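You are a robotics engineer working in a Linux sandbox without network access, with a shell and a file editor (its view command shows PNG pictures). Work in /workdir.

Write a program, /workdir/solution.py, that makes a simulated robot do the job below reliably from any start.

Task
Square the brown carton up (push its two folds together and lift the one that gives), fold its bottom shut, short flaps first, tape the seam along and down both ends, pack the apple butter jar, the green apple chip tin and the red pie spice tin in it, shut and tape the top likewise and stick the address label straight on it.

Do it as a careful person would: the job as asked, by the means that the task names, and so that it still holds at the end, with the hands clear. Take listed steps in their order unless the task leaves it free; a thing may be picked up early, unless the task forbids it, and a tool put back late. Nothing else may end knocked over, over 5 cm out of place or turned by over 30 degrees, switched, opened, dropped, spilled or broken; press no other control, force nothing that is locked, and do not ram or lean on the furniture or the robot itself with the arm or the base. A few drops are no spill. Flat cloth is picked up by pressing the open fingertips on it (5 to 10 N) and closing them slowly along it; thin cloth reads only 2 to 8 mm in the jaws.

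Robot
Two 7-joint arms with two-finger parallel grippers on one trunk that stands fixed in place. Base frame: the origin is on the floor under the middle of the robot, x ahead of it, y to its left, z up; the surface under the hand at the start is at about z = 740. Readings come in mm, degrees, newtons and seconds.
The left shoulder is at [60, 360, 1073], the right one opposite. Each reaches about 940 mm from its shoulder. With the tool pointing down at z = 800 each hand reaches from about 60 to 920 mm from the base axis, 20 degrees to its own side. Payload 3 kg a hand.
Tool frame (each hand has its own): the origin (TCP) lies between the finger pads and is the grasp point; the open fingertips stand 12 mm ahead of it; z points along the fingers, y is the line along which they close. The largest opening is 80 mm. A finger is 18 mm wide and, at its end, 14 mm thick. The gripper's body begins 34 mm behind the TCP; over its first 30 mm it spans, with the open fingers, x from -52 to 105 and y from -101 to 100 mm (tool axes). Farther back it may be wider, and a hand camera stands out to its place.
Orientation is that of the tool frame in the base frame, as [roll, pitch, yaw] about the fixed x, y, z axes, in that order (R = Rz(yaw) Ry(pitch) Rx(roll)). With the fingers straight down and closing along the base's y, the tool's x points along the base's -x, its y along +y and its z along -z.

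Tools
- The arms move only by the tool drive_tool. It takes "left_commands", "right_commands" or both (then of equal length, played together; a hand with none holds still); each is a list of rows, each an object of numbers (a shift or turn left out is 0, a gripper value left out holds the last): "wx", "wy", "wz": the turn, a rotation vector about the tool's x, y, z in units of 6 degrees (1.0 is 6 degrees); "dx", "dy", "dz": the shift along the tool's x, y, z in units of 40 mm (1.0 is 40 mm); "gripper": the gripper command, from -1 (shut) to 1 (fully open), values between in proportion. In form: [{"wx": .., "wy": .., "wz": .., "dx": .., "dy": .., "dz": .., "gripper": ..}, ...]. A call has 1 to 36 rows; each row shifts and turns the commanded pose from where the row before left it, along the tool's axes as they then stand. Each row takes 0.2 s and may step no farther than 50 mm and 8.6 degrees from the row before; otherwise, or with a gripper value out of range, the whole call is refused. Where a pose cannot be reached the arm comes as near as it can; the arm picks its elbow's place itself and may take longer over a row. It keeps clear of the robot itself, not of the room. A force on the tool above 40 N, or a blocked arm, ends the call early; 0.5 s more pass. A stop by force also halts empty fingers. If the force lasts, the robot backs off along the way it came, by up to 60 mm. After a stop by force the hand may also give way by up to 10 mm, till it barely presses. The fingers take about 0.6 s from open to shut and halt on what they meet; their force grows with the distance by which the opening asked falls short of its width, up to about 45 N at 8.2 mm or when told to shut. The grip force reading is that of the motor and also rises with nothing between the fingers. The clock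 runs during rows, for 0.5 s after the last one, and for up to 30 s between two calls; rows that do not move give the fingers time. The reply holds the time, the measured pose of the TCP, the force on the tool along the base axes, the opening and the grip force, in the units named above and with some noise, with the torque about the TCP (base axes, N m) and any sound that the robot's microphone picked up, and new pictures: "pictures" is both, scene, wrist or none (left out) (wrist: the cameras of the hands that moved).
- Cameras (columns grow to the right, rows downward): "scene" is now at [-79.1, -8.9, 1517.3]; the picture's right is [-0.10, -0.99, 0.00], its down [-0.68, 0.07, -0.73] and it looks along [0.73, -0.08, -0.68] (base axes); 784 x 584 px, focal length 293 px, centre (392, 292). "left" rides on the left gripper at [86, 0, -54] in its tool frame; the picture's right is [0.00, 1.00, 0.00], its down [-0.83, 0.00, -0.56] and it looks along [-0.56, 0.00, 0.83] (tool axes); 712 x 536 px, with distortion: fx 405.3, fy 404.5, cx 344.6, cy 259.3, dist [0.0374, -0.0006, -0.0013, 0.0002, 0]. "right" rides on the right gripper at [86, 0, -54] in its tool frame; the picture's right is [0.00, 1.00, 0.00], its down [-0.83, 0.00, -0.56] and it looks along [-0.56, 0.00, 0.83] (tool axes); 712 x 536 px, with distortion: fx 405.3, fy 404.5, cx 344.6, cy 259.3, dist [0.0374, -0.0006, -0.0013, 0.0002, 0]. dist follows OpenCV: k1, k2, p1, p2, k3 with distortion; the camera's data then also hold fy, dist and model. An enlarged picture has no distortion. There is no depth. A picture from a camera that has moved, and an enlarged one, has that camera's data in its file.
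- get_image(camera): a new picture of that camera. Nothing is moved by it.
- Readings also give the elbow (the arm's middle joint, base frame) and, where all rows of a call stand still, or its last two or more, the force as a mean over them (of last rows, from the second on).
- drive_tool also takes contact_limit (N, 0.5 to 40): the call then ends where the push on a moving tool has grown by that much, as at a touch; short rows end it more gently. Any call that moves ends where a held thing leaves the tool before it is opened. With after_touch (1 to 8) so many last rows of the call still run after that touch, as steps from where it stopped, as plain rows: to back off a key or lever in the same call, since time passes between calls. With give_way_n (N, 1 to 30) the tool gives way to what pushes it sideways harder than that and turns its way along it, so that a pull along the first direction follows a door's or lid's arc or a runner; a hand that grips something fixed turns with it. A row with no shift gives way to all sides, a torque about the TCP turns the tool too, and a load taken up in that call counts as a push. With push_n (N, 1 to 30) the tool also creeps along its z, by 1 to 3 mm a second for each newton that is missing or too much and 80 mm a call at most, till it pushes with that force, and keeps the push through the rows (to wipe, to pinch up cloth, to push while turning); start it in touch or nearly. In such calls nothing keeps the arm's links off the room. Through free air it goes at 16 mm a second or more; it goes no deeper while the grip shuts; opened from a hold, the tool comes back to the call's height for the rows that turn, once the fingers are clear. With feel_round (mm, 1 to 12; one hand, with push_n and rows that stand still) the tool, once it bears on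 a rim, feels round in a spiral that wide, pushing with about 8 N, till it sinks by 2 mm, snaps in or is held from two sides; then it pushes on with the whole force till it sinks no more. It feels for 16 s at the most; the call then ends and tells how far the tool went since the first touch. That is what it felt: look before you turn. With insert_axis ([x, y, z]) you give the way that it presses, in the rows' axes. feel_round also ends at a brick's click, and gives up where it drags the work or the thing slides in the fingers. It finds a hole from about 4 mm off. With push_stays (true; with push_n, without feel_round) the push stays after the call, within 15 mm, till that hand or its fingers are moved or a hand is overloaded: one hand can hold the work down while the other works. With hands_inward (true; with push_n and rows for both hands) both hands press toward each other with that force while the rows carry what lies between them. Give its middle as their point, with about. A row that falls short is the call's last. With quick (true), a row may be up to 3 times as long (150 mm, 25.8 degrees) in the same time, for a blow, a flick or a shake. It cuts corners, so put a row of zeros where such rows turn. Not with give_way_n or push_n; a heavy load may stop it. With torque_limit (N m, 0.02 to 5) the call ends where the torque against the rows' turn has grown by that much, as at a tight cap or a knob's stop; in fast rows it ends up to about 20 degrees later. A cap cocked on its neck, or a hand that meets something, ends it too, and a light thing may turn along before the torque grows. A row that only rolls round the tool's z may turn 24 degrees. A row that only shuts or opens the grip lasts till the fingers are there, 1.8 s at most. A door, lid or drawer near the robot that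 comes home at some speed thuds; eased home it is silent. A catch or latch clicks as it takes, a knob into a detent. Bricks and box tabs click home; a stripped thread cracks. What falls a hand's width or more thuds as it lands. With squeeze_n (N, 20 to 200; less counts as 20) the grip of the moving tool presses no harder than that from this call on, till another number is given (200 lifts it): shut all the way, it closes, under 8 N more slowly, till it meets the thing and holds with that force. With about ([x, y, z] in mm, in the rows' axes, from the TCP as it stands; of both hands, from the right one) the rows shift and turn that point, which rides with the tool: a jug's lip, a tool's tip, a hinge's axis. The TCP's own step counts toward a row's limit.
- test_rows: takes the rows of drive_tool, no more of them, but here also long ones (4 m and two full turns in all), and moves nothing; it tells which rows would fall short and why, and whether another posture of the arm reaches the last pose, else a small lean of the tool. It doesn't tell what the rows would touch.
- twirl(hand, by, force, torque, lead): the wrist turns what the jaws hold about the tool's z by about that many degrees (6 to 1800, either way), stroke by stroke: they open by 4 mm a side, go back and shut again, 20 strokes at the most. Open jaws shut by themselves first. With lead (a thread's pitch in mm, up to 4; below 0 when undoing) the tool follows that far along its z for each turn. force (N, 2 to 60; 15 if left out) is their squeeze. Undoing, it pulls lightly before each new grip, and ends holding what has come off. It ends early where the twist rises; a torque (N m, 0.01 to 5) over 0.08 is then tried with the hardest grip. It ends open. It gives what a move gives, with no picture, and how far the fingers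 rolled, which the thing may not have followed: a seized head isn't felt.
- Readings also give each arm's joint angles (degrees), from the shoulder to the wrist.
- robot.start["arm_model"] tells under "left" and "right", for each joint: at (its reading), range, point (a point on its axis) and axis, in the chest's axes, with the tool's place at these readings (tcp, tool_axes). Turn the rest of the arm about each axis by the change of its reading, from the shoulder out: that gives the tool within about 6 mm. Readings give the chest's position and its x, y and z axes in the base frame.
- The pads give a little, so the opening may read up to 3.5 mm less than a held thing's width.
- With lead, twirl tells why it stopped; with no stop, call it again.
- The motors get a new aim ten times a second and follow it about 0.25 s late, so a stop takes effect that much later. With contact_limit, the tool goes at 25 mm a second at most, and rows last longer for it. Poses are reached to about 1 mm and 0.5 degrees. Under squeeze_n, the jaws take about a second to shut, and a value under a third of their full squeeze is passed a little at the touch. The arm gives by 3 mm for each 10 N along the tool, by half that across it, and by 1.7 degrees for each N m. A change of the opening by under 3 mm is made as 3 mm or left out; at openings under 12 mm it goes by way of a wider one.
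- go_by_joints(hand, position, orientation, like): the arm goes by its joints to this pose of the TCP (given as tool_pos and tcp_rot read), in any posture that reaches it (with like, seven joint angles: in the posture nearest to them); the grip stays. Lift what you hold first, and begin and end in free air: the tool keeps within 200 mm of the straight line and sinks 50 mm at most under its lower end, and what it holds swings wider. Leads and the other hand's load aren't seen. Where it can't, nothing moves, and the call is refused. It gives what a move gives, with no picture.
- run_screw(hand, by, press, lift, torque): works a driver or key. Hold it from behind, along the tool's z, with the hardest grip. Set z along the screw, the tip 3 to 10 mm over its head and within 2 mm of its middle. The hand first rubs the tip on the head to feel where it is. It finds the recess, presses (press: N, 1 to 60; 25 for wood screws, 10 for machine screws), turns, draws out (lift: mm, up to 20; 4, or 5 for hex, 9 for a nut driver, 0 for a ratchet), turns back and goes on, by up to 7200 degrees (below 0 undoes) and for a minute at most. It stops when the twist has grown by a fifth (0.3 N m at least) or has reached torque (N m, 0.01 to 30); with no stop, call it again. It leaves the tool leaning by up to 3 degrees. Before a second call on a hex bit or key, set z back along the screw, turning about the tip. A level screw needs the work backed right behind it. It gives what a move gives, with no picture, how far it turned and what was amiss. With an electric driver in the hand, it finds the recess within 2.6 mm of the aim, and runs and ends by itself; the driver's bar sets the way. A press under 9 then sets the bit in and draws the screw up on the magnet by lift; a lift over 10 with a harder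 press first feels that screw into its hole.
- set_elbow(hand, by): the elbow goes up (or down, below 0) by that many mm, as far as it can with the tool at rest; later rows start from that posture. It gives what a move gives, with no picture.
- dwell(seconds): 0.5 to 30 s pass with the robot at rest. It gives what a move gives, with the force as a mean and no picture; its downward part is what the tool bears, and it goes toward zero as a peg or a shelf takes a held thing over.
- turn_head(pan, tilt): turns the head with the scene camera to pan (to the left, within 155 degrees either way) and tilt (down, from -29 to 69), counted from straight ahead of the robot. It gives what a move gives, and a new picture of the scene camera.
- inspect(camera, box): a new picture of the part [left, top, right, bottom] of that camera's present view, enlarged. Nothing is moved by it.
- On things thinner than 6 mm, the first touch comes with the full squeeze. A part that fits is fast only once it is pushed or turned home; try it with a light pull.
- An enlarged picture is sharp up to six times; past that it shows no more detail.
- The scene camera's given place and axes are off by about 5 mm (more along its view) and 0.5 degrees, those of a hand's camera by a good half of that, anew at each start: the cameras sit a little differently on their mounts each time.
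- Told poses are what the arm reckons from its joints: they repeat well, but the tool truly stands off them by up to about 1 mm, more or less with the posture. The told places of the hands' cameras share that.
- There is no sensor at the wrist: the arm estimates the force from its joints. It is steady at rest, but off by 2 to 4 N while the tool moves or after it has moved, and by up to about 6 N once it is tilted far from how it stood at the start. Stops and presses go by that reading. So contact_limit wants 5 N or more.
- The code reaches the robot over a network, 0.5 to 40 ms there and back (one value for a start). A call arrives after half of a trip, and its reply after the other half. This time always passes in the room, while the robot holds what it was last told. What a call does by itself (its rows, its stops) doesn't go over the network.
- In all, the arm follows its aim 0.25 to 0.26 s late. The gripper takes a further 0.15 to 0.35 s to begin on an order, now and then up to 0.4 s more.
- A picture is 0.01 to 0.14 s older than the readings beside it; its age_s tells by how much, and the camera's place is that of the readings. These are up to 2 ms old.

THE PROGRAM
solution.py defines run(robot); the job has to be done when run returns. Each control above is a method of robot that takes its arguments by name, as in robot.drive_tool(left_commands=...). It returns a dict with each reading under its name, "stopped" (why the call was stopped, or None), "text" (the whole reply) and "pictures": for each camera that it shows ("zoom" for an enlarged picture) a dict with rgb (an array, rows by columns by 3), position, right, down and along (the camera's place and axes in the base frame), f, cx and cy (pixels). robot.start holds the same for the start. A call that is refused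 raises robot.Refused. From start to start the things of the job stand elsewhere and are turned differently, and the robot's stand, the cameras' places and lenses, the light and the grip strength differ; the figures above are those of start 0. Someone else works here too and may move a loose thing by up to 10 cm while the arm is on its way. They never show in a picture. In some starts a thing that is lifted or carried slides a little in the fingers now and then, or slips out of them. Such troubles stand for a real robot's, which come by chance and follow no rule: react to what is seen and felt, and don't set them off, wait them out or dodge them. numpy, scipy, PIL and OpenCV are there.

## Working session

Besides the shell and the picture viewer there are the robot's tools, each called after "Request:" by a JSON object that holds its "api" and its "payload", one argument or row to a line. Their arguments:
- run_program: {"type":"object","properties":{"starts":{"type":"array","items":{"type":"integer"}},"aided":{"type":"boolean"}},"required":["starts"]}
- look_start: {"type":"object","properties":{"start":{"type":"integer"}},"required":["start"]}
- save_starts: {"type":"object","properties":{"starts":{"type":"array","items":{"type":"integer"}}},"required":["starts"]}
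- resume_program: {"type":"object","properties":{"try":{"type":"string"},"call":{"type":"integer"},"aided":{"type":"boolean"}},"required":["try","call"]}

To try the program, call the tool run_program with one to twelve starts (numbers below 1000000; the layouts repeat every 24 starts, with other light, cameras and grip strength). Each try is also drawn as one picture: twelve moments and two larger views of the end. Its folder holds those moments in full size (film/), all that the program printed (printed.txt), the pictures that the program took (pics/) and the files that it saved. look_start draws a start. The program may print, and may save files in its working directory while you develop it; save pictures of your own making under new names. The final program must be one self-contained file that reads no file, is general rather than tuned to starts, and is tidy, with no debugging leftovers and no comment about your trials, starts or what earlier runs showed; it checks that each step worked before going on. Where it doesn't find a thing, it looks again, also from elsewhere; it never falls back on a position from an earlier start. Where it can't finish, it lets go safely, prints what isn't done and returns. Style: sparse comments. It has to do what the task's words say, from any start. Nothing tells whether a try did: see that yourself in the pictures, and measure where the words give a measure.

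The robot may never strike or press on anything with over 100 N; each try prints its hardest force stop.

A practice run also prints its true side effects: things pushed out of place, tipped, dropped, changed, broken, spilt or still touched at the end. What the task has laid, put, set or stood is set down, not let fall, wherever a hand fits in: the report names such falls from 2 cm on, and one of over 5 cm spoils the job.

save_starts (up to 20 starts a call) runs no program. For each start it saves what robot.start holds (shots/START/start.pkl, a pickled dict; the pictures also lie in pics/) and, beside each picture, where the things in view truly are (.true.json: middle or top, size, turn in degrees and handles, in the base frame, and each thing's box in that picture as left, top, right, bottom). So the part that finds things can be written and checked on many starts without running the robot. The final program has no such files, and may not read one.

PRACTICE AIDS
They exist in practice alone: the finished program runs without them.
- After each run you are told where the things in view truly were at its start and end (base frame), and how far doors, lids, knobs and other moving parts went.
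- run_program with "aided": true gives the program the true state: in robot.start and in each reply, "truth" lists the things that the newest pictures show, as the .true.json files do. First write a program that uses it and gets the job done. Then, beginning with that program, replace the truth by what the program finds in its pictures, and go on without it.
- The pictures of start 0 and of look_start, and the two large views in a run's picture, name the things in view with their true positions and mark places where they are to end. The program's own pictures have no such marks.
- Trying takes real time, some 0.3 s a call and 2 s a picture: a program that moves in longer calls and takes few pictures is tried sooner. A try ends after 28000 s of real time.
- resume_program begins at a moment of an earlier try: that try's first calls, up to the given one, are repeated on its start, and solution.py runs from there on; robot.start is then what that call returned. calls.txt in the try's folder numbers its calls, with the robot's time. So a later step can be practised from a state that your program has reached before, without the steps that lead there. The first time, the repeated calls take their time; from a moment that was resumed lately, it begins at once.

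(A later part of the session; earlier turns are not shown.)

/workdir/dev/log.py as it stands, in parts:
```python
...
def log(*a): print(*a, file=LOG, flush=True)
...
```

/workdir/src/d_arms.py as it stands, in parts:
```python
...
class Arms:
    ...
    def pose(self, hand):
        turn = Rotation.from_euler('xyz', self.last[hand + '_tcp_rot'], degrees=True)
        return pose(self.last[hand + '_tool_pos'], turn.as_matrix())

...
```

```bash
cd /workdir; cat > lg.sh <<'E'
#!/bin/sh
# lg.sh RUN FROM TO [width] : compact log between two patterns (Q=1 keeps joints)
sed -n "/$2/,/$3/p" /workdir/runs/$1*/log.txt | grep -v "^  File\|^    [a-z~^]\|>home:\|>swing:" | sed 's/drive [a-z_]*:[0-9]*>//; s/_logged_box:[0-9]*>//; s/ T[-0-9.]*,[-0-9.,]*//g; s/\[[0-9.]*\] //; s/; the commanded pose.*//' | { if [ -z "$Q" ]; then sed 's/ q[-0-9,]*//g'; else cat; fi; } | cut -c1-${4:-170}
E
Q=1 ./lg.sh 059_start7 "^1" "== upright" 150 | grep -v "inspe\|get_i"
```

```text
151 look_over:710 |l p531.4,17.6,1148.8 F0.5,0.3,-1.7 o79.8 g0 q13,4,24,102,-2,74,39 
      box standing [616.2  19.9   1.7] [87.8 42.8 81.6 37.9 90.2]
      near_flap_angle 44
155 locate_gun:1242 |r p722.4,-356.2,883.0 F-1.7,-1.0,-1.0 o49.9 g0 q20,30,-20,112,20,27,-12 
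157 grip_gun:1255 |r p750.6,-357.9,814.5 F-0.7,-0.4,-1.1 o46.0 g0 q16,42,-16,104,23,24,-13 
158 grip_gun:1256 |r p750.8,-357.5,763.2 F-1.5,0.0,1.4 o46.0 g0 q14,48,-13,101,24,20,-14 
159 grip_gun:1258 |r p750.7,-357.5,763.2 F-1.8,0.2,2.0 o22.1 g20 q14,48,-13,101,24,20,-14 
160 take_gun:1291 |r p750.6,-358.4,883.3 F-0.6,0.4,-2.9 o22.1 g20 q19,34,-20,105,20,31,-11 
162 hold_flaps:1331 |l p541.0,16.7,987.8 F0.0,-0.6,-0.7 o69.7 g0 q16,13,21,115,-6,52,41 
163 hold_flaps:1333 |l p541.4,15.0,928.0 F0.4,-0.5,11.8 o67.9 g0 q17,19,20,118,-9,45,43 
164 run_tape:1384 |r p669.1,-174.6,1161.1 F-1.0,2.2,-4.1 o22.1 g20 q15,15,-18,103,81,90,61 
165 run_tape:1386 |r p776.8,28.6,1140.9 F-2.4,0.4,-4.6 o22.1 g20 q24,42,-12,66,89,75,71 
166 run_tape:1387 |r p766.1,28.9,1048.3 F-1.3,0.1,-4.4 o22.1 g20 q25,45,-12,73,93,74,60 
167 bear:1371 |r p747.7,28.2,1048.6 F0.2,1.7,-4.4 o22.1 g20 q26,41,-11,80,93,73,57 
168 bear:1371 |r p744.4,27.9,1049.7 F1.4,0.0,-4.5 o22.3 g20 q26,40,-11,81,93,73,57 heard: rip
169 bear:1371 |r p739.9,27.7,1049.0 F1.0,-0.2,-5.5 o22.5 g20 q26,40,-11,82,93,73,56 
170 roll:1381 |r p738.0,27.7,1115.4 F-1.1,0.3,-6.1 o22.1 g20 q26,35,-11,81,90,73,64 heard: rip
171 run_tape:1391 |r p757.8,28.4,1110.3 F-3.1,1.4,-4.2 o22.1 g20 q24,41,-11,72,89,76,75 
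172 bear:1371 |r p758.4,29.0,1101.8 F-1.8,1.0,1.0 o22.1 g20 q24,42,-11,72,89,76,74 heard: rip
173 bear:1371 |r p758.3,29.0,1101.6 F-1.5,1.0,3.0 o22.1 g20 q24,42,-11,72,89,76,74 
174 roll:1381 |r p714.4,27.0,1088.9 F-0.5,1.0,4.4 o22.1 g20 q26,35,-12,84,90,77,79 heard: rip, rip
176 hold_from_the_side:1347 |l p540.5,16.9,946.1 F0.6,0.1,-2.5 o69.7 g0 q16,17,20,117,-8,47,42 
177 hold_from_the_side:1348 |l p624.7,77.0,955.9 F0.9,1.5,-2.0 o59.8 g0 q7,20,13,116,60,44,-115 
178 hold_from_the_side:1350 |l p625.7,77.1,928.5 F1.0,2.5,16.2 o59.8 g0 q6,23,14,116,62,43,-118 
179 roll:1381 |r p565.7,23.2,1095.9 F-4.6,-0.6,-2.8 o22.3 g20 q31,10,-8,119,92,67,59 heard: rip, rip, rip, rip
180 run_tape:1402 |r p328.9,16.4,982.3 F-1.8,0.5,-4.9 o23.0 g20 q38,-7,4,163,140,68,-61 
181 bear:1371 |r p338.0,16.9,981.1 F-5.2,-0.1,-3.2 o23.0 g20 q37,-5,4,162,139,68,-60 heard: rip
182 bear:1371 |r p339.3,17.0,980.4 F-8.8,0.5,-2.7 o23.0 g20 q37,-5,4,161,138,68,-60 
183 roll:1381 |r p338.9,17.2,941.1 F-3.8,1.0,-2.9 o23.0 g20 q36,3,3,160,139,74,-66 heard: rip
184 run_tape:1407 |r p414.6,17.5,1020.2 F-3.4,1.7,-3.5 o23.9 g20 q33,-5,1,149,121,59,-13 
185 run_tape:1407 |r p425.6,18.6,1026.5 F-5.0,0.7,-5.7 o23.9 g20 q33,-4,1,148,118,58,-6 
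186 run_tape:1407 |r p433.1,18.6,1030.7 F-6.5,0.9,-0.6 o23.7 g20 q32,-4,0,146,116,58,-1 
187 run_tape:1407 |r p444.1,19.5,1038.1 F-7.2,0.9,-1.6 o23.7 g20 q32,-3,-0,144,113,58,5 
188 run_tape:1410 |r p412.6,18.3,1037.2 F-3.0,-1.2,-4.6 o23.7 g20 q33,-7,1,149,116,57,3 
189 leave_seam:1420 |r p412.5,18.3,1130.6 F-2.0,1.6,-4.6 o23.7 g20 q38,-19,-2,147,108,50,18 
190 leave_seam:1422 |l p450.4,449.5,1050.7 F0.5,2.1,-0.5 o59.8 g0 q-26,-25,12,147,6,58,-18 
191 leave_seam:1424 |r p588.7,23.1,1173.1 F-2.9,2.1,-3.9 o22.1 g20 q31,7,-9,113,89,66,63 heard: snap
193 put_gun_down:1305 |r p686.2,-380.8,933.8 F-0.5,0.5,0.4 o0.0 g16 q21,20,-23,120,15,29,-11 STOP stopped in row 33 (right hand): the held thing left 
!! Trying again: stopped in row 33 (right hand): the held thing left the tool
194 let_go:672 |r p672.3,-379.8,991.7 F-0.7,0.1,0.1 o0.0 g15 q23,12,-26,122,9,35,-7 
      box standing [615.8  20.1   2. ] [90.4 85.8 90.  85.2 89.8]
      taped True
      taped True
197 fully_taped:1451 |l p650.0,142.7,1035.1 F1.3,0.2,-2.1 o79.8 g0 q-4,17,27,103,-9,62,-52 
198 look_over:710 |l p707.8,21.0,971.7 F1.0,0.2,-0.8 o79.8 g0 q2,44,37,76,-27,68,-122 
200 fully_taped:1453 |l p651.0,141.9,1034.8 F0.7,0.2,-1.8 o79.8 g0 q-5,18,28,103,-9,62,-52 
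      taped True
== tape1 done, call 200, t=444 box [615.8  20.1   2. ]
204 look_over:710 |l p572.8,18.4,1166.9 F0.7,-0.1,-1.6 o79.8 g0 q24,10,11,92,-2,79,37 
      fit7 [643.3  16.8   1.6 -11.4  -2.4   0.    3.1] 0.25
      fit7 [616.   20.    1.9   1.    0.5   0.7   1.1] 0.84
      box standing [615.8  20.1   2. ] [90.4 85.8 90.  85.2 89.9]
      taped True
208 tip_on_end:1508 |l p548.1,157.7,978.8 F0.1,3.0,-1.6 o33.8 g0 q12,18,-12,132,93,92,10 |r p559.8,-123.7,980.0 F-2.3,2.0,-1.1 o34.0 g0 q26,23,-24,128
209 tip_on_end:1509 |l p549.7,119.3,889.7 F0.9,2.5,-1.5 o33.8 g0 q15,32,-10,127,99,92,2 |r p558.0,-83.8,890.5 F-1.9,-0.1,-1.1 o34.0 g0 q27,36,-20,123,
210 tip_on_end:1510 |l p551.0,103.0,889.1 F0.8,11.2,-1.7 o33.8 g0 q16,32,-9,127,100,91,2 |r p558.1,-67.9,890.4 F-3.0,-6.8,0.7 o34.0 g0 q28,36,-19,122,
211 tip_on_end:1512 |l p667.1,183.7,918.7 F-0.6,8.1,-0.7 o34.0 g0 q7,41,-11,106,94,96,105 |r p674.8,12.9,918.6 F-1.3,-4.6,-1.1 o33.8 g0 q26,47,-12,95,
212 tip_on_end:1513 |l p667.3,184.0,905.7 F0.1,10.6,3.7 o33.8 g0 q6,42,-11,105,94,96,104 |r p674.9,12.7,905.6 F-3.8,-6.9,3.9 o33.8 g0 q25,48,-12,95,10
213 tip_on_end:1514 |l p666.1,194.3,904.2 F-0.6,1.8,-0.9 o33.8 g0 q6,42,-11,105,93,97,104 |r p674.3,3.1,904.3 F-1.4,0.9,-0.4 o34.0 g0 q25,48,-12,95,10
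214 tip_on_end:1515 |l p665.0,213.9,954.6 F0.3,2.5,-2.1 o33.8 g0 q6,36,-14,107,92,99,107 |r p674.8,-16.9,954.6 F-2.3,0.6,-1.6 o34.0 g0 q24,41,-12,99,1
219 look_over:710 |l p596.9,97.1,1165.8 F1.5,0.5,-2.7 o80.0 g0 q20,6,7,97,-1,77,29 
      fit7 [642.6  99.    1.9   1.7   2.4   0.    0.9] 0.82
      fit7 [625.6  97.9   1.8   7.6  -5.8   0.   -4.9] 0.52
== tip done, call 221, t=486 box [642.6  99.    1.9]
223 look_over:710 |l p598.0,96.8,1166.9 F0.9,0.8,-1.5 o80.0 g0 q20,7,6,96,-0,77,28 
      fit7 [642.6  99.1   1.8   1.8   2.4   0.    0.7] 0.82
      fit7 [625.7  98.1   1.9  11.1  -5.6   0.   -5.1] 0.53
227 hang_by_flap:1089 |l p498.8,93.5,979.5 F0.7,1.8,-0.5 o80.0 g0 q-54,-65,101,158,10,-26,-22 
228 hang_by_flap:1090 |l p550.9,95.9,961.7 F-0.5,1.5,-1.4 o80.0 g0 q-66,-66,105,150,8,-29,-21 
229 hang_by_flap:1091 |l p550.5,95.6,963.7 F-2.0,1.6,3.8 o5.3 g20 q-66,-67,104,150,8,-30,-21 
230 stand_upright:1529 |l p711.5,30.0,935.9 F1.0,0.5,-2.1 o3.5 g20 q-126,-47,141,78,31,65,-77 
231 stand_upright:1530 |l p712.0,29.7,890.8 F2.5,0.9,-0.6 o3.5 g20 q-126,-51,142,79,33,61,-78 
232 stand_upright:1531 |l p712.0,29.7,890.8 F2.2,0.9,-0.2 o30.4 g0 q-126,-51,142,79,33,61,-78 
233 stand_upright:1532 |l p711.9,29.7,950.3 F0.1,0.4,-2.5 o30.4 g0 q-125,-47,139,77,32,67,-78 
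237 look_over:710 |l p566.1,27.7,1165.2 F0.7,0.8,-1.9 o80.0 g0 q24,8,11,95,-1,78,35 
      fit7 [639.6  31.7   1.5 -11.5   3.1   0.   -2.9] 0.34
      fit7 [612.4  26.7   1.3   0.5   1.7   0.6   0.9] 0.86
      box standing [610.2  26.5   1.3] [-0.7  1.8  0.   1.  89.9]
== upright done, call 240, t=525 box [610.2  26.5   1.3]
```

```bash
cd /workdir && ls && wc -l src/*.py && ls runs | tail -15
```

```text
__pycache__
aik.py
bak
dev
go.sh
kin.py
lg.sh
lib.py
mk.sh
mont.py
pics
runs
shots
solution.py
src
start0
t1.py
t10.py
t11.py
t2.py
t3.py
t4.py
t5.py
t6.py
t7.py
t8.py
t9.py
tools.py
v
x.sh
  120 src/a_math.py
   85 src/b_things.py
  281 src/c_eyes.py
  189 src/d_arms.py
   78 src/e_sight.py
  187 src/f_job.py
  169 src/g_square.py
  119 src/h_close.py
  243 src/i_tape.py
  156 src/j_pack.py
   93 src/k_label.py
   33 src/z_run.py
 1753 total
053_start0
054_start0
055_start0
055_start3
056_start1
056_start2
056_start4
056_start5
056_start6
056_start7
056_start8
056_start9
057_start7
058_start7
059_start7
```

```bash
cd /workdir && cat src/i_tape.py
```

```text
# ---------------------------------------------------------------- taping

# The hand in the gun's frame. So tilted, the camera's housing backs the handle against the roll's weight.
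GUN_GRIP = pose((-36, -18.4, -6), aim(V(sin(13.5), 0, -cos(13.5)), -X))
GUN_SLIDING_GRIP = pose((-45, -18.4, 13), aim(-Z, -X))
ROLLER, ROLLER_RADIUS = V(141.5, -51.9, -1), 12


def locate_gun(job):
    job.gun = job.eyes.search('tape gun', find_gun, 'right')
    T = gun_frame(job.gun) @ GUN_GRIP
    job.arms.go('right', shifted(T, 120 * Z - 29 * heading(job.gun[2])), jaws=50, wait=2)
    place = best_fit(gun_red_parts, [job.gun], job.eyes.look('right'), 'red', 0.6, reaches=(10, 5, 3, 2))
    if place is None:
        raise Trouble('the tape gun is not where it was')
    job.gun = place


def holds_gun(arms):
    return 16 < arms.opening('right') < 28


def grip_gun(job, grip):
    arms, T = job.arms, gun_frame(job.gun) @ grip
    arms.go('right', pose(level(T[:3, 3], TABLE + 75), T[:3, :3]), jaws=46, step=25)
    if arms.go('right', T, step=10, wait=1, contact_limit=12):
        raise Trouble('the fingers struck the tape gun')
    arms.grip('right', 0)
    if not holds_gun(arms):
        raise Trouble('the fingers missed the tape gun')
    return T


def slide_gun(job, to):
    arms, T = job.arms, grip_gun(job, GUN_SLIDING_GRIP)
    U = gun_frame(to) @ GUN_SLIDING_GRIP
    arms.go('right', [shifted(T, 1.5 * Z), shifted(U, 1.5 * Z), U], step=12, wait=1)
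    arms.grip('right', 50, wait=1)
    arms.go('right', shifted(U, 45 * Z), step=20)
    job.gun = to


def room_for_gun(job):
    """The nearest place for the gun where the hand that holds it keeps clear of the label feeder."""
    outline = cv2.convexHull(np.vstack([feeder_outline(job.label), *label_sheet(job.label)])[:, :2].astype(np.float32))
    for shift in range(0, 90, 5):
        place = job.gun - shift * heading(job.gun[2] + 90)
        points = carry(gun_frame(place) @ GUN_GRIP, HAND_POINTS)
        if all(cv2.pointPolygonTest(outline, tuple(p[:2]), True) < -14 for p in points[points[:, 2] < LABEL_Z + 30]):
            break
    return place


def take_gun(job):
    locate_gun(job)
    place = room_for_gun(job)
    if apart(place, job.gun) > 7:
        slide_gun(job, place)
        locate_gun(job)
    T = grip_gun(job, GUN_GRIP)
    job.arms.go('right', shifted(T, 120 * Z), step=15, wait=2)
    if not holds_gun(job.arms):
        raise Trouble('the tape gun slipped out of the fingers')


def gun_way(job):
    """From over the gun's place to beside the carton. It turns nose down near the robot, where the arm has room."""
    T = gun_frame(job.gun) @ GUN_GRIP
    turning = pose((min(T[0, 3], 630), -400, 985), T[:3, :3])
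    return [shifted(T, 120 * Z), turning, shifted(roller_at(job, 20, job.rim() + 70, 0), -200 * Y)]


def put_gun_down(job):
    arms, T, way = job.arms, gun_frame(job.gun) @ GUN_GRIP, gun_way(job)
    arms.go('right', way[::-1] if arms.aimed['right'][2, 2] > -0.7 else way[0], step=25, turn=6)
    arms.go('right', shifted(T, 0.5 * Z), step=5, wait=2, contact_limit=9)
    arms.grip('right', 46, wait=1)
    arms.go('right', shifted(T, 110 * Z), step=25)


def return_gun(job):
    locate_gun(job)
    if apart(job.gun, job.gun_home) > 15:
        slide_gun(job, job.gun_home)
    job.arms.home()


def roller_at(job, along, z, lean):
    """The hand's pose for the gun with its roller there on the seam, its handle leaning away from the robot."""
    ahead = heading(job.box[2])
    nose, roll_side = -cos(lean) * Z - sin(lean) * ahead, cos(lean) * ahead - sin(lean) * Z
    R = np.column_stack([nose, roll_side, np.cross(nose, roll_side)])
    return pose(job.on_box(along, 0, z) - R @ ROLLER, R) @ GUN_GRIP


def hold_flaps(job):
    def hold(dz):
        return pose(job.on_box(-75, 0, job.rim() + 2 + TIP + dz), down(job.box[2] + 180))

    arms = job.arms
    arms.go('left', [hold(110), hold(60)], jaws=70, step=30, wait=1)
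    idle = arms.force('left')[2]
    arms.go('left', hold(-7), step=8, wait=2)
    if arms.force('left')[2] - idle < 6:
        raise Trouble('the fingers have not come down on the flaps')


def hold_from_the_side(job):
    """Once tape holds the far half of the seam, the left hand makes way for the gun."""
    arms, top = job.arms, job.rim() + 1.75
    ahead, left = heading(job.box[2]), heading(job.box[2] + 90)

    def side(dz):
        return touching(aim(-left - Z, left), job.on_box(10, 56, top + dz), Z)

    T = arms.aimed['left']
    arms.go('left', shifted(T, 25 * Z), step=8)
    arms.go('left', [shifted(T, 40 * Z + 60 * left - 20 * ahead), shifted(T, 60 * Z + 160 * left - 20 * ahead),
                     shifted(side(60), 110 * left), side(25)], jaws=60)
    arms.go('left', side(-10), step=8, wait=2)


def run_tape(job):
    """Up the far wall, along the seam and down the near wall, where a tilt of the gun cuts the tape.

    The roller is felt onto each face and lifted round the corners, on which it would jam.
    """
    arms, top, ahead = job.arms, job.rim() + 1.75, heading(job.box[2])
    wall = HALF_LENGTH + CARD / 2 + ROLLER_RADIUS

    def at(along, dz, lean):
        return roller_at(job, along, top + dz, lean)

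    def bear(way, normal, push, give):
        """How far into the face the roller is aimed to push so hard, with give mm for a newton.

        Where the push pries the jaws open first, it also tells how much more would be needed.
        """
        idle, width, depth = arms.force('right') @ normal, arms.opening('right'), push * give * 0.7
        for _ in range(5):
            arms.go('right', way(depth), step=4, wait=2)
            missing = (push - (arms.force('right') @ normal - idle)) * give
            if missing < 1.5 * give:
                return depth + min(missing, 0), 0
            if arms.opening('right') > width + 0.35:
                return depth, 5
            depth += min(missing, 4)
        raise Trouble('the roller does not bear on the carton')

    def roll(*way):
        if arms.go('right', way, step=5, wait=1, contact_limit=11):
            raise Trouble('the tape gun caught on the carton')

    arms.go('right', gun_way(job), step=25, turn=6)
    for harder in (0, 3, 6):
        arms.go('right', at(140, 45, -4), step=25, turn=6)
        arms.go('right', at(wall + 14, -47, -4), step=20, wait=2)
        depth, more = bear(lambda d: at(wall - d, -47, -4), ahead, 6.5, 1.1)
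        snaps, far = arms.snaps, wall - depth - more - harder
        roll(at(far, -10, -4), at(far, -2, -4), at(far + 4, 20, -4))
        arms.go('right', at(94, 20, 5), step=6, turn=4, wait=2)
        high = ROLLER_RADIUS - bear(lambda d: at(94, ROLLER_RADIUS - d, 5), Z, 8, 0.5)[0]
        if arms.snaps == snaps:
            break
        arms.go('right', at(94, 45, 5), step=10)
    roll(at(20, high, 15))
    hold_from_the_side(job)
    roll(at(-40, high - 1, 8), at(-98, high - 1.5, 5))
    # The flatter the gun lies, the less the wall's push pries a weak grip open.
    flat = np.interp(arms.squeeze('right'), (20, 30), (-76, -64))
    width = arms.opening('right')
    arms.go('right', [at(-108, high + 6, 0), at(-wall - 4, high, -30), at(-wall - 7, -9, flat)], step=12, turn=5, wait=2)
    depth, more = bear(lambda d: at(d - wall, -9, flat), -ahead, 6.5, 0.7)
    roll(at(depth + more / 2 - wall, -50, flat))
    near = 2 + 10 * (arms.opening('right') - width) - wall
    for depth, lean in ((50, -42), (50, -38), (50, -35), (48, -31)):
        arms.go('right', at(near, -depth, lean), turn=3, wait=1)
        if 'snap' in arms.last['text']:
            break
    arms.go('right', at(-140, -depth, lean), step=15)
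    job.tape_run = True


def leave_seam(job):
    """The gun comes off the carton before the hand that steadies it."""
    arms, top = job.arms, job.rim() + 1.75
    roller = carry(arms.aimed['right'] @ inverse(GUN_GRIP), ROLLER)
    over_carton = roller[1] > job.box[1] - 100
    if over_carton:
        arms.go('right', shifted(arms.aimed['right'], max(0, top + 45 - roller[2]) * Z), step=15)
    T = arms.aimed['left']
    arms.go('left', [shifted(T, 70 * Z), shifted(T, 100 * Z + 80 * heading(job.box[2] + 90)), HOME['left']], step=30)
    if over_carton:
        arms.go('right', roller_at(job, -60, top + 80, 0), step=25, turn=6)


def taped(job, view, stations, least):
    """Whether at nearly all the stations (along, z) the carton's middle differs in colour from its sides."""
    def colours(across):
        points = np.array([[job.on_box(along, b, z) for b in across] for along, z in stations])
        return np.log(np.median(sample(view.rgb, view.project(points)), axis=1) + 10)

    sides = (colours(range(-55, -36, 2)) + colours(range(37, 56, 2))) / 2
    return (np.linalg.norm(colours(range(-12, 13, 2)) - sides, axis=1) > least).mean() > 0.9


def seam_taped(job, view):
    stations = [(along, job.rim() + 1.75) for along in range(-90, 91, 6)]
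    return job.flaps[[LEFT, RIGHT]].min() > 70 and taped(job, view, stations, 0.09)


def fully_taped(job):
    def end_taped(view, along):
        return taped(job, view, [(along, top - depth) for depth in range(12, 36, 2)], 0.4)

    view, = locate_standing(job, SHUT, SPRUNG)
    top, wall = job.rim() + 1.75, HALF_LENGTH + CARD / 2
    if not (seam_taped(job, view) and end_taped(view, -wall)):
        return False
    aside = pose(job.on_box(40, 120, top + 120), down(job.box[2] + 100))
    job.arms.go('left', aside, jaws=80)
    view = job.eyes.look_over('left', job.on_box(wall, 0, 0), top - TABLE + 110, 75, job.box[2] + 15)
    job.arms.go('left', aside)
    return end_taped(view, wall)


def tape_seam(job):
    if not (job.tape_run and fully_taped(job)):
        locate_standing(job, SPRUNG, SHUT, close=True)
        job.attempt(take_gun)
        try:
            hold_flaps(job)
            run_tape(job)
        finally:
            leave_seam(job)
            if holds_gun(job.arms):
                put_gun_down(job)
        if not fully_taped(job):
            job.tape_run = False
            raise Trouble('the tape does not run along the seam and down both ends')
    job.tape_run = False
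```

```bash
cd /workdir && cat src/a_math.py src/b_things.py src/d_arms.py
```

```text
"""Squares up a flat carton, tapes its bottom, packs it, tapes its top and labels it.

Lengths are in mm, angles in degrees, forces in N, all in the robot's base frame.
"""
import contextlib
import itertools
import math
from collections import namedtuple
from functools import partial

import cv2
import numpy as np
from scipy.spatial.transform import Rotation

X, Y, Z = np.eye(3)
HANDS = ('left', 'right')
TABLE = 740.0


class Trouble(Exception):
    """A step that did not work."""


# ---------------------------------------------------------------- geometry

def V(*values):
    return np.array(values, float)


def sin(degrees):
    return math.sin(math.radians(degrees))


def cos(degrees):
    return math.cos(math.radians(degrees))


def wrap(degrees, period=360):
    return (degrees + period / 2) % period - period / 2


def unit(v):
    return v / np.linalg.norm(v, axis=-1, keepdims=True)


def heading(azimuth):
    return V(cos(azimuth), sin(azimuth), 0)


def azimuth_of(v):
    return math.degrees(math.atan2(v[1], v[0]))


def level(p, z=TABLE):
    return V(p[0], p[1], z)


def apart(p, q):
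    return math.hypot(p[0] - q[0], p[1] - q[1])


def rot(axis, degrees):
    return Rotation.from_rotvec(unit(axis) * math.radians(degrees)).as_matrix()


def pose(p=(0, 0, 0), R=np.eye(3)):
    T = np.eye(4)
    T[:3, :3], T[:3, 3] = R, p
    return T


def inverse(T):
    return pose(-T[:3, :3].T @ T[:3, 3], T[:3, :3].T)


def carry(T, points):
    return np.asarray(points, float) @ T[:3, :3].T + T[:3, 3]


def shifted(T, d):
    return pose(T[:3, 3] + d, T[:3, :3])


def turned(T, point, axis, degrees):
    R = rot(axis, degrees)
    return pose(point + R @ (T[:3, 3] - point), R @ T[:3, :3])


def aim(z, x):
    """Tool axes with the fingers along z and the camera's side as near to x as can be."""
    z = unit(z)
    x = unit(x - (x @ z) * z)
    return np.column_stack([x, np.cross(z, x), z])


def down(azimuth):
    return aim(-Z, heading(azimuth))


def gap(A, B):
    turn = Rotation.from_matrix(A[:3, :3].T @ B[:3, :3]).magnitude()
    return np.linalg.norm(A[:3, 3] - B[:3, 3]), math.degrees(turn)


def between(A, B, t):
    w = Rotation.from_matrix(A[:3, :3].T @ B[:3, :3]).as_rotvec()
    return pose(A[:3, 3] + t * (B[:3, 3] - A[:3, 3]), A[:3, :3] @ Rotation.from_rotvec(w * t).as_matrix())


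def standing(place, z=TABLE):
    """The frame of a thing at place = (x, y, azimuth)."""
    return pose(level(place, z), rot(Z, place[2]))


def block(xs, ys, zs):
    return np.array([(x, y, z) for x in xs for y in ys for z in zs], float)


def drum(centre, radius, zs):
    return np.array([level(centre, z) + radius * heading(a) for z in zs for a in range(0, 360, 12)])


# ---------------------------------------------------------------- the things

HALF_LENGTH, HALF_WIDTH, CARD = 101.7, 71.7, 3.4
LONG_HINGE, SHORT_HINGE, FLAP = 51.0, 47.3, 70.3
FAR, LEFT, NEAR, RIGHT = range(4)
OPEN, SPREAD, SPRUNG, SHUT = V(0, 0, 0, 0), V(0, -48, 0, -48), V(85, 41, 85, 41), V(90, 90, 90, 90)
LABEL_Z = TABLE + 75

# along: its place on the carton's length; tilt: how the hand leans to keep off the short flaps
Good = namedtuple('Good', 'name colour radius height lid_radius lid_height along tilt')
GOODS = (Good('apple butter jar', 'gold', 26, 66, 24.5, 13, 64, -19),
         Good('green apple chip tin', 'green', 27, 70, 27, 24, -55, 35),
         Good('red pie spice tin', 'red', 22, 55, 22, 22, 5, 3))


def carton(corner=90, plus=OPEN, minus=OPEN):
    """Walls and flaps as slabs about the carton's middle: x along the long walls, z through the tube.

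    corner is the angle between the walls. plus and minus give how far the flaps at either end of z
    are folded in, for the walls at +x, +y, -x and -y.
    """
    slant = 70 * heading(corner)
    corners = [100 * X - slant, 100 * X + slant, -100 * X + slant, -100 * X - slant]
    slabs = []
    for i in range(4):
        a, b = corners[i], corners[(i + 1) % 4]
        along, half = unit(b - a), np.linalg.norm(b - a) / 2
        out = np.cross(along, Z)
        middle = (a + b) / 2 + out * CARD / 2
        hinge = LONG_HINGE if i % 2 else SHORT_HINGE
        skin = (-CARD / 2, CARD / 2)
        slabs.append(middle + block((-half, half), skin, (-hinge, hinge)) @ np.array([along, out, Z]))
        for up, folded in ((Z, plus[i]), (-Z, minus[i])):
            axes = np.array([along, cos(folded) * out + sin(folded) * up, cos(folded) * up - sin(folded) * out])
            slabs.append(middle + hinge * up + block((3 - half, half - 3), skin, (0, FLAP)) @ axes)
    return slabs


def placed(T, solids):
    return [carry(T, solid) for solid in solids]


def lying_carton(place, corner):
    """On a long wall; place gives the tube's middle and the way from the left fold to the right one."""
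    return placed(standing(place, TABLE + CARD + 70 * sin(corner)) @ pose(R=rot(X, 90)), carton(corner))


def flat_carton(place):
    return lying_carton(place, 2)


def standing_carton(place, flaps, corner, bottom_up):
    """Bottom up, it stands on its open top flaps; else on its shut bottom."""
    z = TABLE + LONG_HINGE + (FLAP if bottom_up else CARD / 2)
    return placed(standing(place, z), carton(corner, flaps, OPEN if bottom_up else SHUT))


def carton_on_end(place, flaps):
    """Standing on a short wall, its shut bottom ahead."""
    return placed(standing(place, TABLE + HALF_LENGTH + CARD / 2) @ pose(R=rot(Y, 90)), carton(90, SHUT, flaps))


def lid(good, place):
    return [drum(place, good.lid_radius, (TABLE + good.height - good.lid_height, TABLE + good.height - 0.5))]


def gun_frame(place):
    """x runs from the handle to the roller, y to the side of the roll."""
    return standing(place, TABLE + 29)


def gun_red_parts(place):
    handle = np.vstack([block((-150.5, -18.5), (-24.6, -12.2), (-14, 10)), block((-146.5, -22.5), (-28.6, -8.2), (-14, 10)),
                        block((-146.5, -22.5), (-24.6, -12.2), (-18, 14))])
    return placed(gun_frame(place), [handle, drum((37.1, 9), 37.6, (24,))])


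def label_sheet(place):
    return placed(standing(place, LABEL_Z), [block((-57, 57), (-38, 38), (0,))])


def feeder_outline(label):
    return carry(standing(label), block((-34, 86), (-59, 59), (0,)))


# ---------------------------------------------------------------- the arms

SHOULDER = {'left': V(60, 360, 1073), 'right': V(60, -360, 1073)}
LOWEST = V(-164, -99, -164, 6, -164, -33, -209)
HIGHEST = V(164, 99, 164, 174, 164, 179, 119)
HOME = {'left': pose((450, 450, 1050), down(180)), 'right': pose((450, -450, 1050), down(180))}
HOME_JOINTS = {'left': V(13, -25, 0, 147, 0, 58, 13), 'right': V(-13, -25, 0, 147, 0, 58, -13)}
GIVE = 0.45  # mm that the arm yields for each newton
TIP = 12  # from the TCP to the fingertips


def postures(hand, T):
    """The elbow-up joint angles that reach T, and how far each set stays from its limits."""
    def dot(a, b):
        return (a * b).sum(-1, keepdims=True)

    def angle(a, b, axis):
        return np.arctan2(dot(np.cross(a, b), axis), dot(a, b))

    q7 = np.radians(np.arange(LOWEST[6], HIGHEST[6], 3))[:, None]
    x, y, z = T[:3, :3].T
    offset = np.sin(q7) * y - np.cos(q7) * x
    wrist = T[:3, 3] - 210.4 * z - 88 * offset
    back = SHOULDER[hand] - wrist
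    span, upper, fore = np.sqrt(dot(back, back)), math.hypot(316, 82.5), math.hypot(384, 82.5)
    found = []
    with np.errstate(invalid='ignore'):
        q4 = (2 * math.pi - math.atan2(316, 82.5) - math.atan2(384, 82.5)
              - np.arccos((upper ** 2 + fore ** 2 - span ** 2) / (2 * upper * fore)))
        off_line = np.arccos((fore ** 2 + span ** 2 - upper ** 2) / (2 * fore * span)) + math.atan2(82.5, 384)
        spread = np.arccos(-np.cos(off_line) * span / np.hypot(dot(back, z), dot(back, offset)))
        for side in (1, -1):
            q6 = (np.arctan2(dot(back, offset), dot(back, z)) + side * spread + math.pi / 2) % math.tau - math.pi / 2
            forearm = np.cos(q6) * z + np.sin(q6) * offset
            inward = unit(back - dot(back, forearm) * forearm)
            upper_arm, elbow_axis = np.cos(q4) * forearm - np.sin(q4) * inward, np.cross(forearm, inward)
            lean = np.where(upper_arm[:, :1] < 0, -1, 1)
            q1 = np.arctan2(lean * upper_arm[:, 1:2], lean * upper_arm[:, :1])
            q3 = angle(np.hstack([-np.sin(q1), np.cos(q1), 0 * q1]), elbow_axis, upper_arm)
            q5 = angle(elbow_axis, np.cross(offset, z), forearm)
            found.append(np.degrees(np.hstack([q1, lean * np.arccos(upper_arm[:, 2:]), q3, q4, q5, q6, q7])))
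    q = np.vstack(found)
    q = q[np.isfinite(q).all(1)]
    q = q[(abs(q[:, 1]) < 92) & (abs(q[:, 2]) < 110)]
    return q, np.minimum(np.minimum(q - LOWEST, HIGHEST - q).min(1), q[:, 3] - 30)


def leeway(hand, *poses):
    """Degrees to the nearest joint limit at the worst of the poses, in postures like the usual one."""
    def best(q, margin):
        return margin[(abs(q[:, 2]) < 45) & (abs(q[:, 4]) < 100)].max(initial=-1)
    return min(best(*postures(hand, T)) for T in poses)


def wrist_over(hand, T):
    """The leeway and the joint angles of the best posture with the wrist turned over and the elbow out."""
    side = 1 if hand == 'left' else -1
    return max(((margin, q.tolist()) for q, margin in zip(*postures(hand, T))
                if side * q[4] > 60 and q[1] > 0 and side * q[2] < 0), default=(-90, HOME_JOINTS[hand]))


class Arms:
    def __init__(self, robot):
        self.robot, self.last, self.snaps = robot, robot.start, 0
        self.aimed = {hand: self.pose(hand) for hand in HANDS}

    def pose(self, hand):
        turn = Rotation.from_euler('xyz', self.last[hand + '_tcp_rot'], degrees=True)
        return pose(self.last[hand + '_tool_pos'], turn.as_matrix())

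    def force(self, hand):
        return V(*self.last[hand + '_force'])

    def opening(self, hand):
        return self.last[hand + '_opening']

    def squeeze(self, hand):
        return self.last[hand + '_grasp_force']

    def joints(self, hand):
        return V(*self.last[hand + '_joint angles'])

    def call(self, name, **arguments):
        try:
            self.last = getattr(self.robot, name)(**arguments)
        except self.robot.Refused as refusal:
            raise Trouble(f'the robot refused a move ({refusal})') from None
        self.snaps += self.last['text'].count('snap')
        return self.last

    def sync(self, *hands):
        for hand in hands or HANDS:
            self.aimed[hand] = self.pose(hand)

    def rows(self, ways, step, turn):
        """Rows of equal number that take each hand through its poses."""
        rows, now = {hand: [] for hand in ways}, dict(self.aimed)
        for leg in range(max(map(len, ways.values()))):
            goal = {hand: way[leg] if leg < len(way) else now[hand] for hand, way in ways.items()}
            gaps = [gap(now[hand], goal[hand]) for hand in ways]
            n = max(1, math.ceil(max(max(mm / step, degrees / turn) for mm, degrees in gaps) - 1e-6))
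            for hand in ways:
                path = [between(now[hand], goal[hand], k / n) for k in range(n + 1)]
                for A, B in zip(path, path[1:]):
                    D = inverse(A) @ B
                    values = [*D[:3, 3] / 40, *Rotation.from_matrix(D[:3, :3]).as_rotvec(degrees=True) / 6]
                    rows[hand].append(dict(zip(('dx', 'dy', 'dz', 'wx', 'wy', 'wz'), map(float, values))))
            now.update(goal)
        return rows, now

    def move(self, left=None, right=None, step=40, turn=8, jaws=None, wait=0, **options):
        """Takes one or both hands through poses, at most step mm and turn degrees in a row.

        Returns whether a contact_limit ended the move; any other stop is trouble.
        """
        jaws = jaws or {}
        ways = {hand: [] for hand in jaws}
        for hand, way in zip(HANDS, (left, right)):
            if way is not None:
                ways[hand] = [way] if isinstance(way, np.ndarray) else list(way)
        rows, goal = self.rows(ways, step, turn)
        for hand in ways:
            rows[hand] += [{'dx': 0.0} for _ in range(max(wait, 0 if rows[hand] else 1))]
            if hand in jaws:
                rows[hand][0]['gripper'] = float(np.clip(jaws[hand] / 40 - 1, -1, 1))
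        for first in range(0, len(rows[hand]), 36):
            reply = self.call('drive_tool', **{h + '_commands': rows[h][first:first + 36] for h in ways}, **options)
            short = 'out of reach' in reply['text']
            if reply['stopped'] or short:
                self.sync(*ways)
                if short or 'contact_limit' not in options:
                    raise Trouble(reply['stopped'] or 'a pose was out of reach')
                return True
        for hand in ways:
            along = goal[hand][:3, 2]
            crept = (self.pose(hand) - goal[hand])[:3, 3] @ along + GIVE * options.get('push_n', 0)
            self.aimed[hand] = shifted(goal[hand], crept * along) if 'push_n' in options else goal[hand]
        return False

    def go(self, hand, way, jaws=None, **options):
        return self.move(**{hand: way}, jaws=None if jaws is None else {hand: jaws}, **options)

    def grip(self, hand, opening, wait=2):
        self.move(jaws={hand: opening}, wait=wait)
        return self.opening(hand)

    def swing(self, hand, T, like):
        """Goes through free air to T, into the posture nearest to those joint angles."""
        orientation = Rotation.from_matrix(T[:3, :3]).as_euler('xyz', degrees=True)
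        reply = self.call('go_by_joints', hand=hand, position=T[:3, 3].tolist(), orientation=orientation.tolist(),
                          like=[float(q) for q in like])
        self.sync(hand)
        if reply['stopped']:
            raise Trouble(reply['stopped'])

    def home(self, *hands):
        """Rises clear of the work and goes to the side, where the head camera sees past the arm."""
        hands = [hand for hand in hands or HANDS if max(gap(self.pose(hand), HOME[hand])) > 4]
        ways = {}
        for hand in hands:
            T = self.aimed[hand]
            if apart(T[:3, 3], HOME[hand][:3, 3]) > 20 and T[2, 3] < 1010:
                ways[hand] = [pose(level(T[:3, 3], 1020), T[:3, :3])]
        plain = [hand for hand in hands if abs(self.joints(hand)[4]) < 75]
        for hand in plain:
            ways[hand] = ways.get(hand, []) + [HOME[hand]]
        if ways:
            self.move(**ways, wait=1)
        for hand in hands:
            if hand not in plain or abs(self.joints(hand) - HOME_JOINTS[hand]).max() > 30:
                self.swing(hand, HOME[hand], HOME_JOINTS[hand])
            self.sync(hand)

    def let_go(self):
        """Sets down whatever a hand holds, opens both and takes them clear, as far as they will go."""
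        self.sync()
        for hand in HANDS:
            with contextlib.suppress(Trouble):
                T = self.aimed[hand]
                if self.squeeze(hand) > 12 and self.opening(hand) > 1.2:
                    self.go(hand, pose(level(T[:3, 3], TABLE + 35), T[:3, :3]), step=5, contact_limit=6)
                    self.grip(hand, self.opening(hand) + 20)
                if apart(T[:3, 3], HOME[hand][:3, 3]) > 20:
                    self.go(hand, shifted(self.aimed[hand], -60 * T[:3, 2]), step=10)
        for hand in HANDS:
            with contextlib.suppress(Trouble):
                self.home(hand)
```

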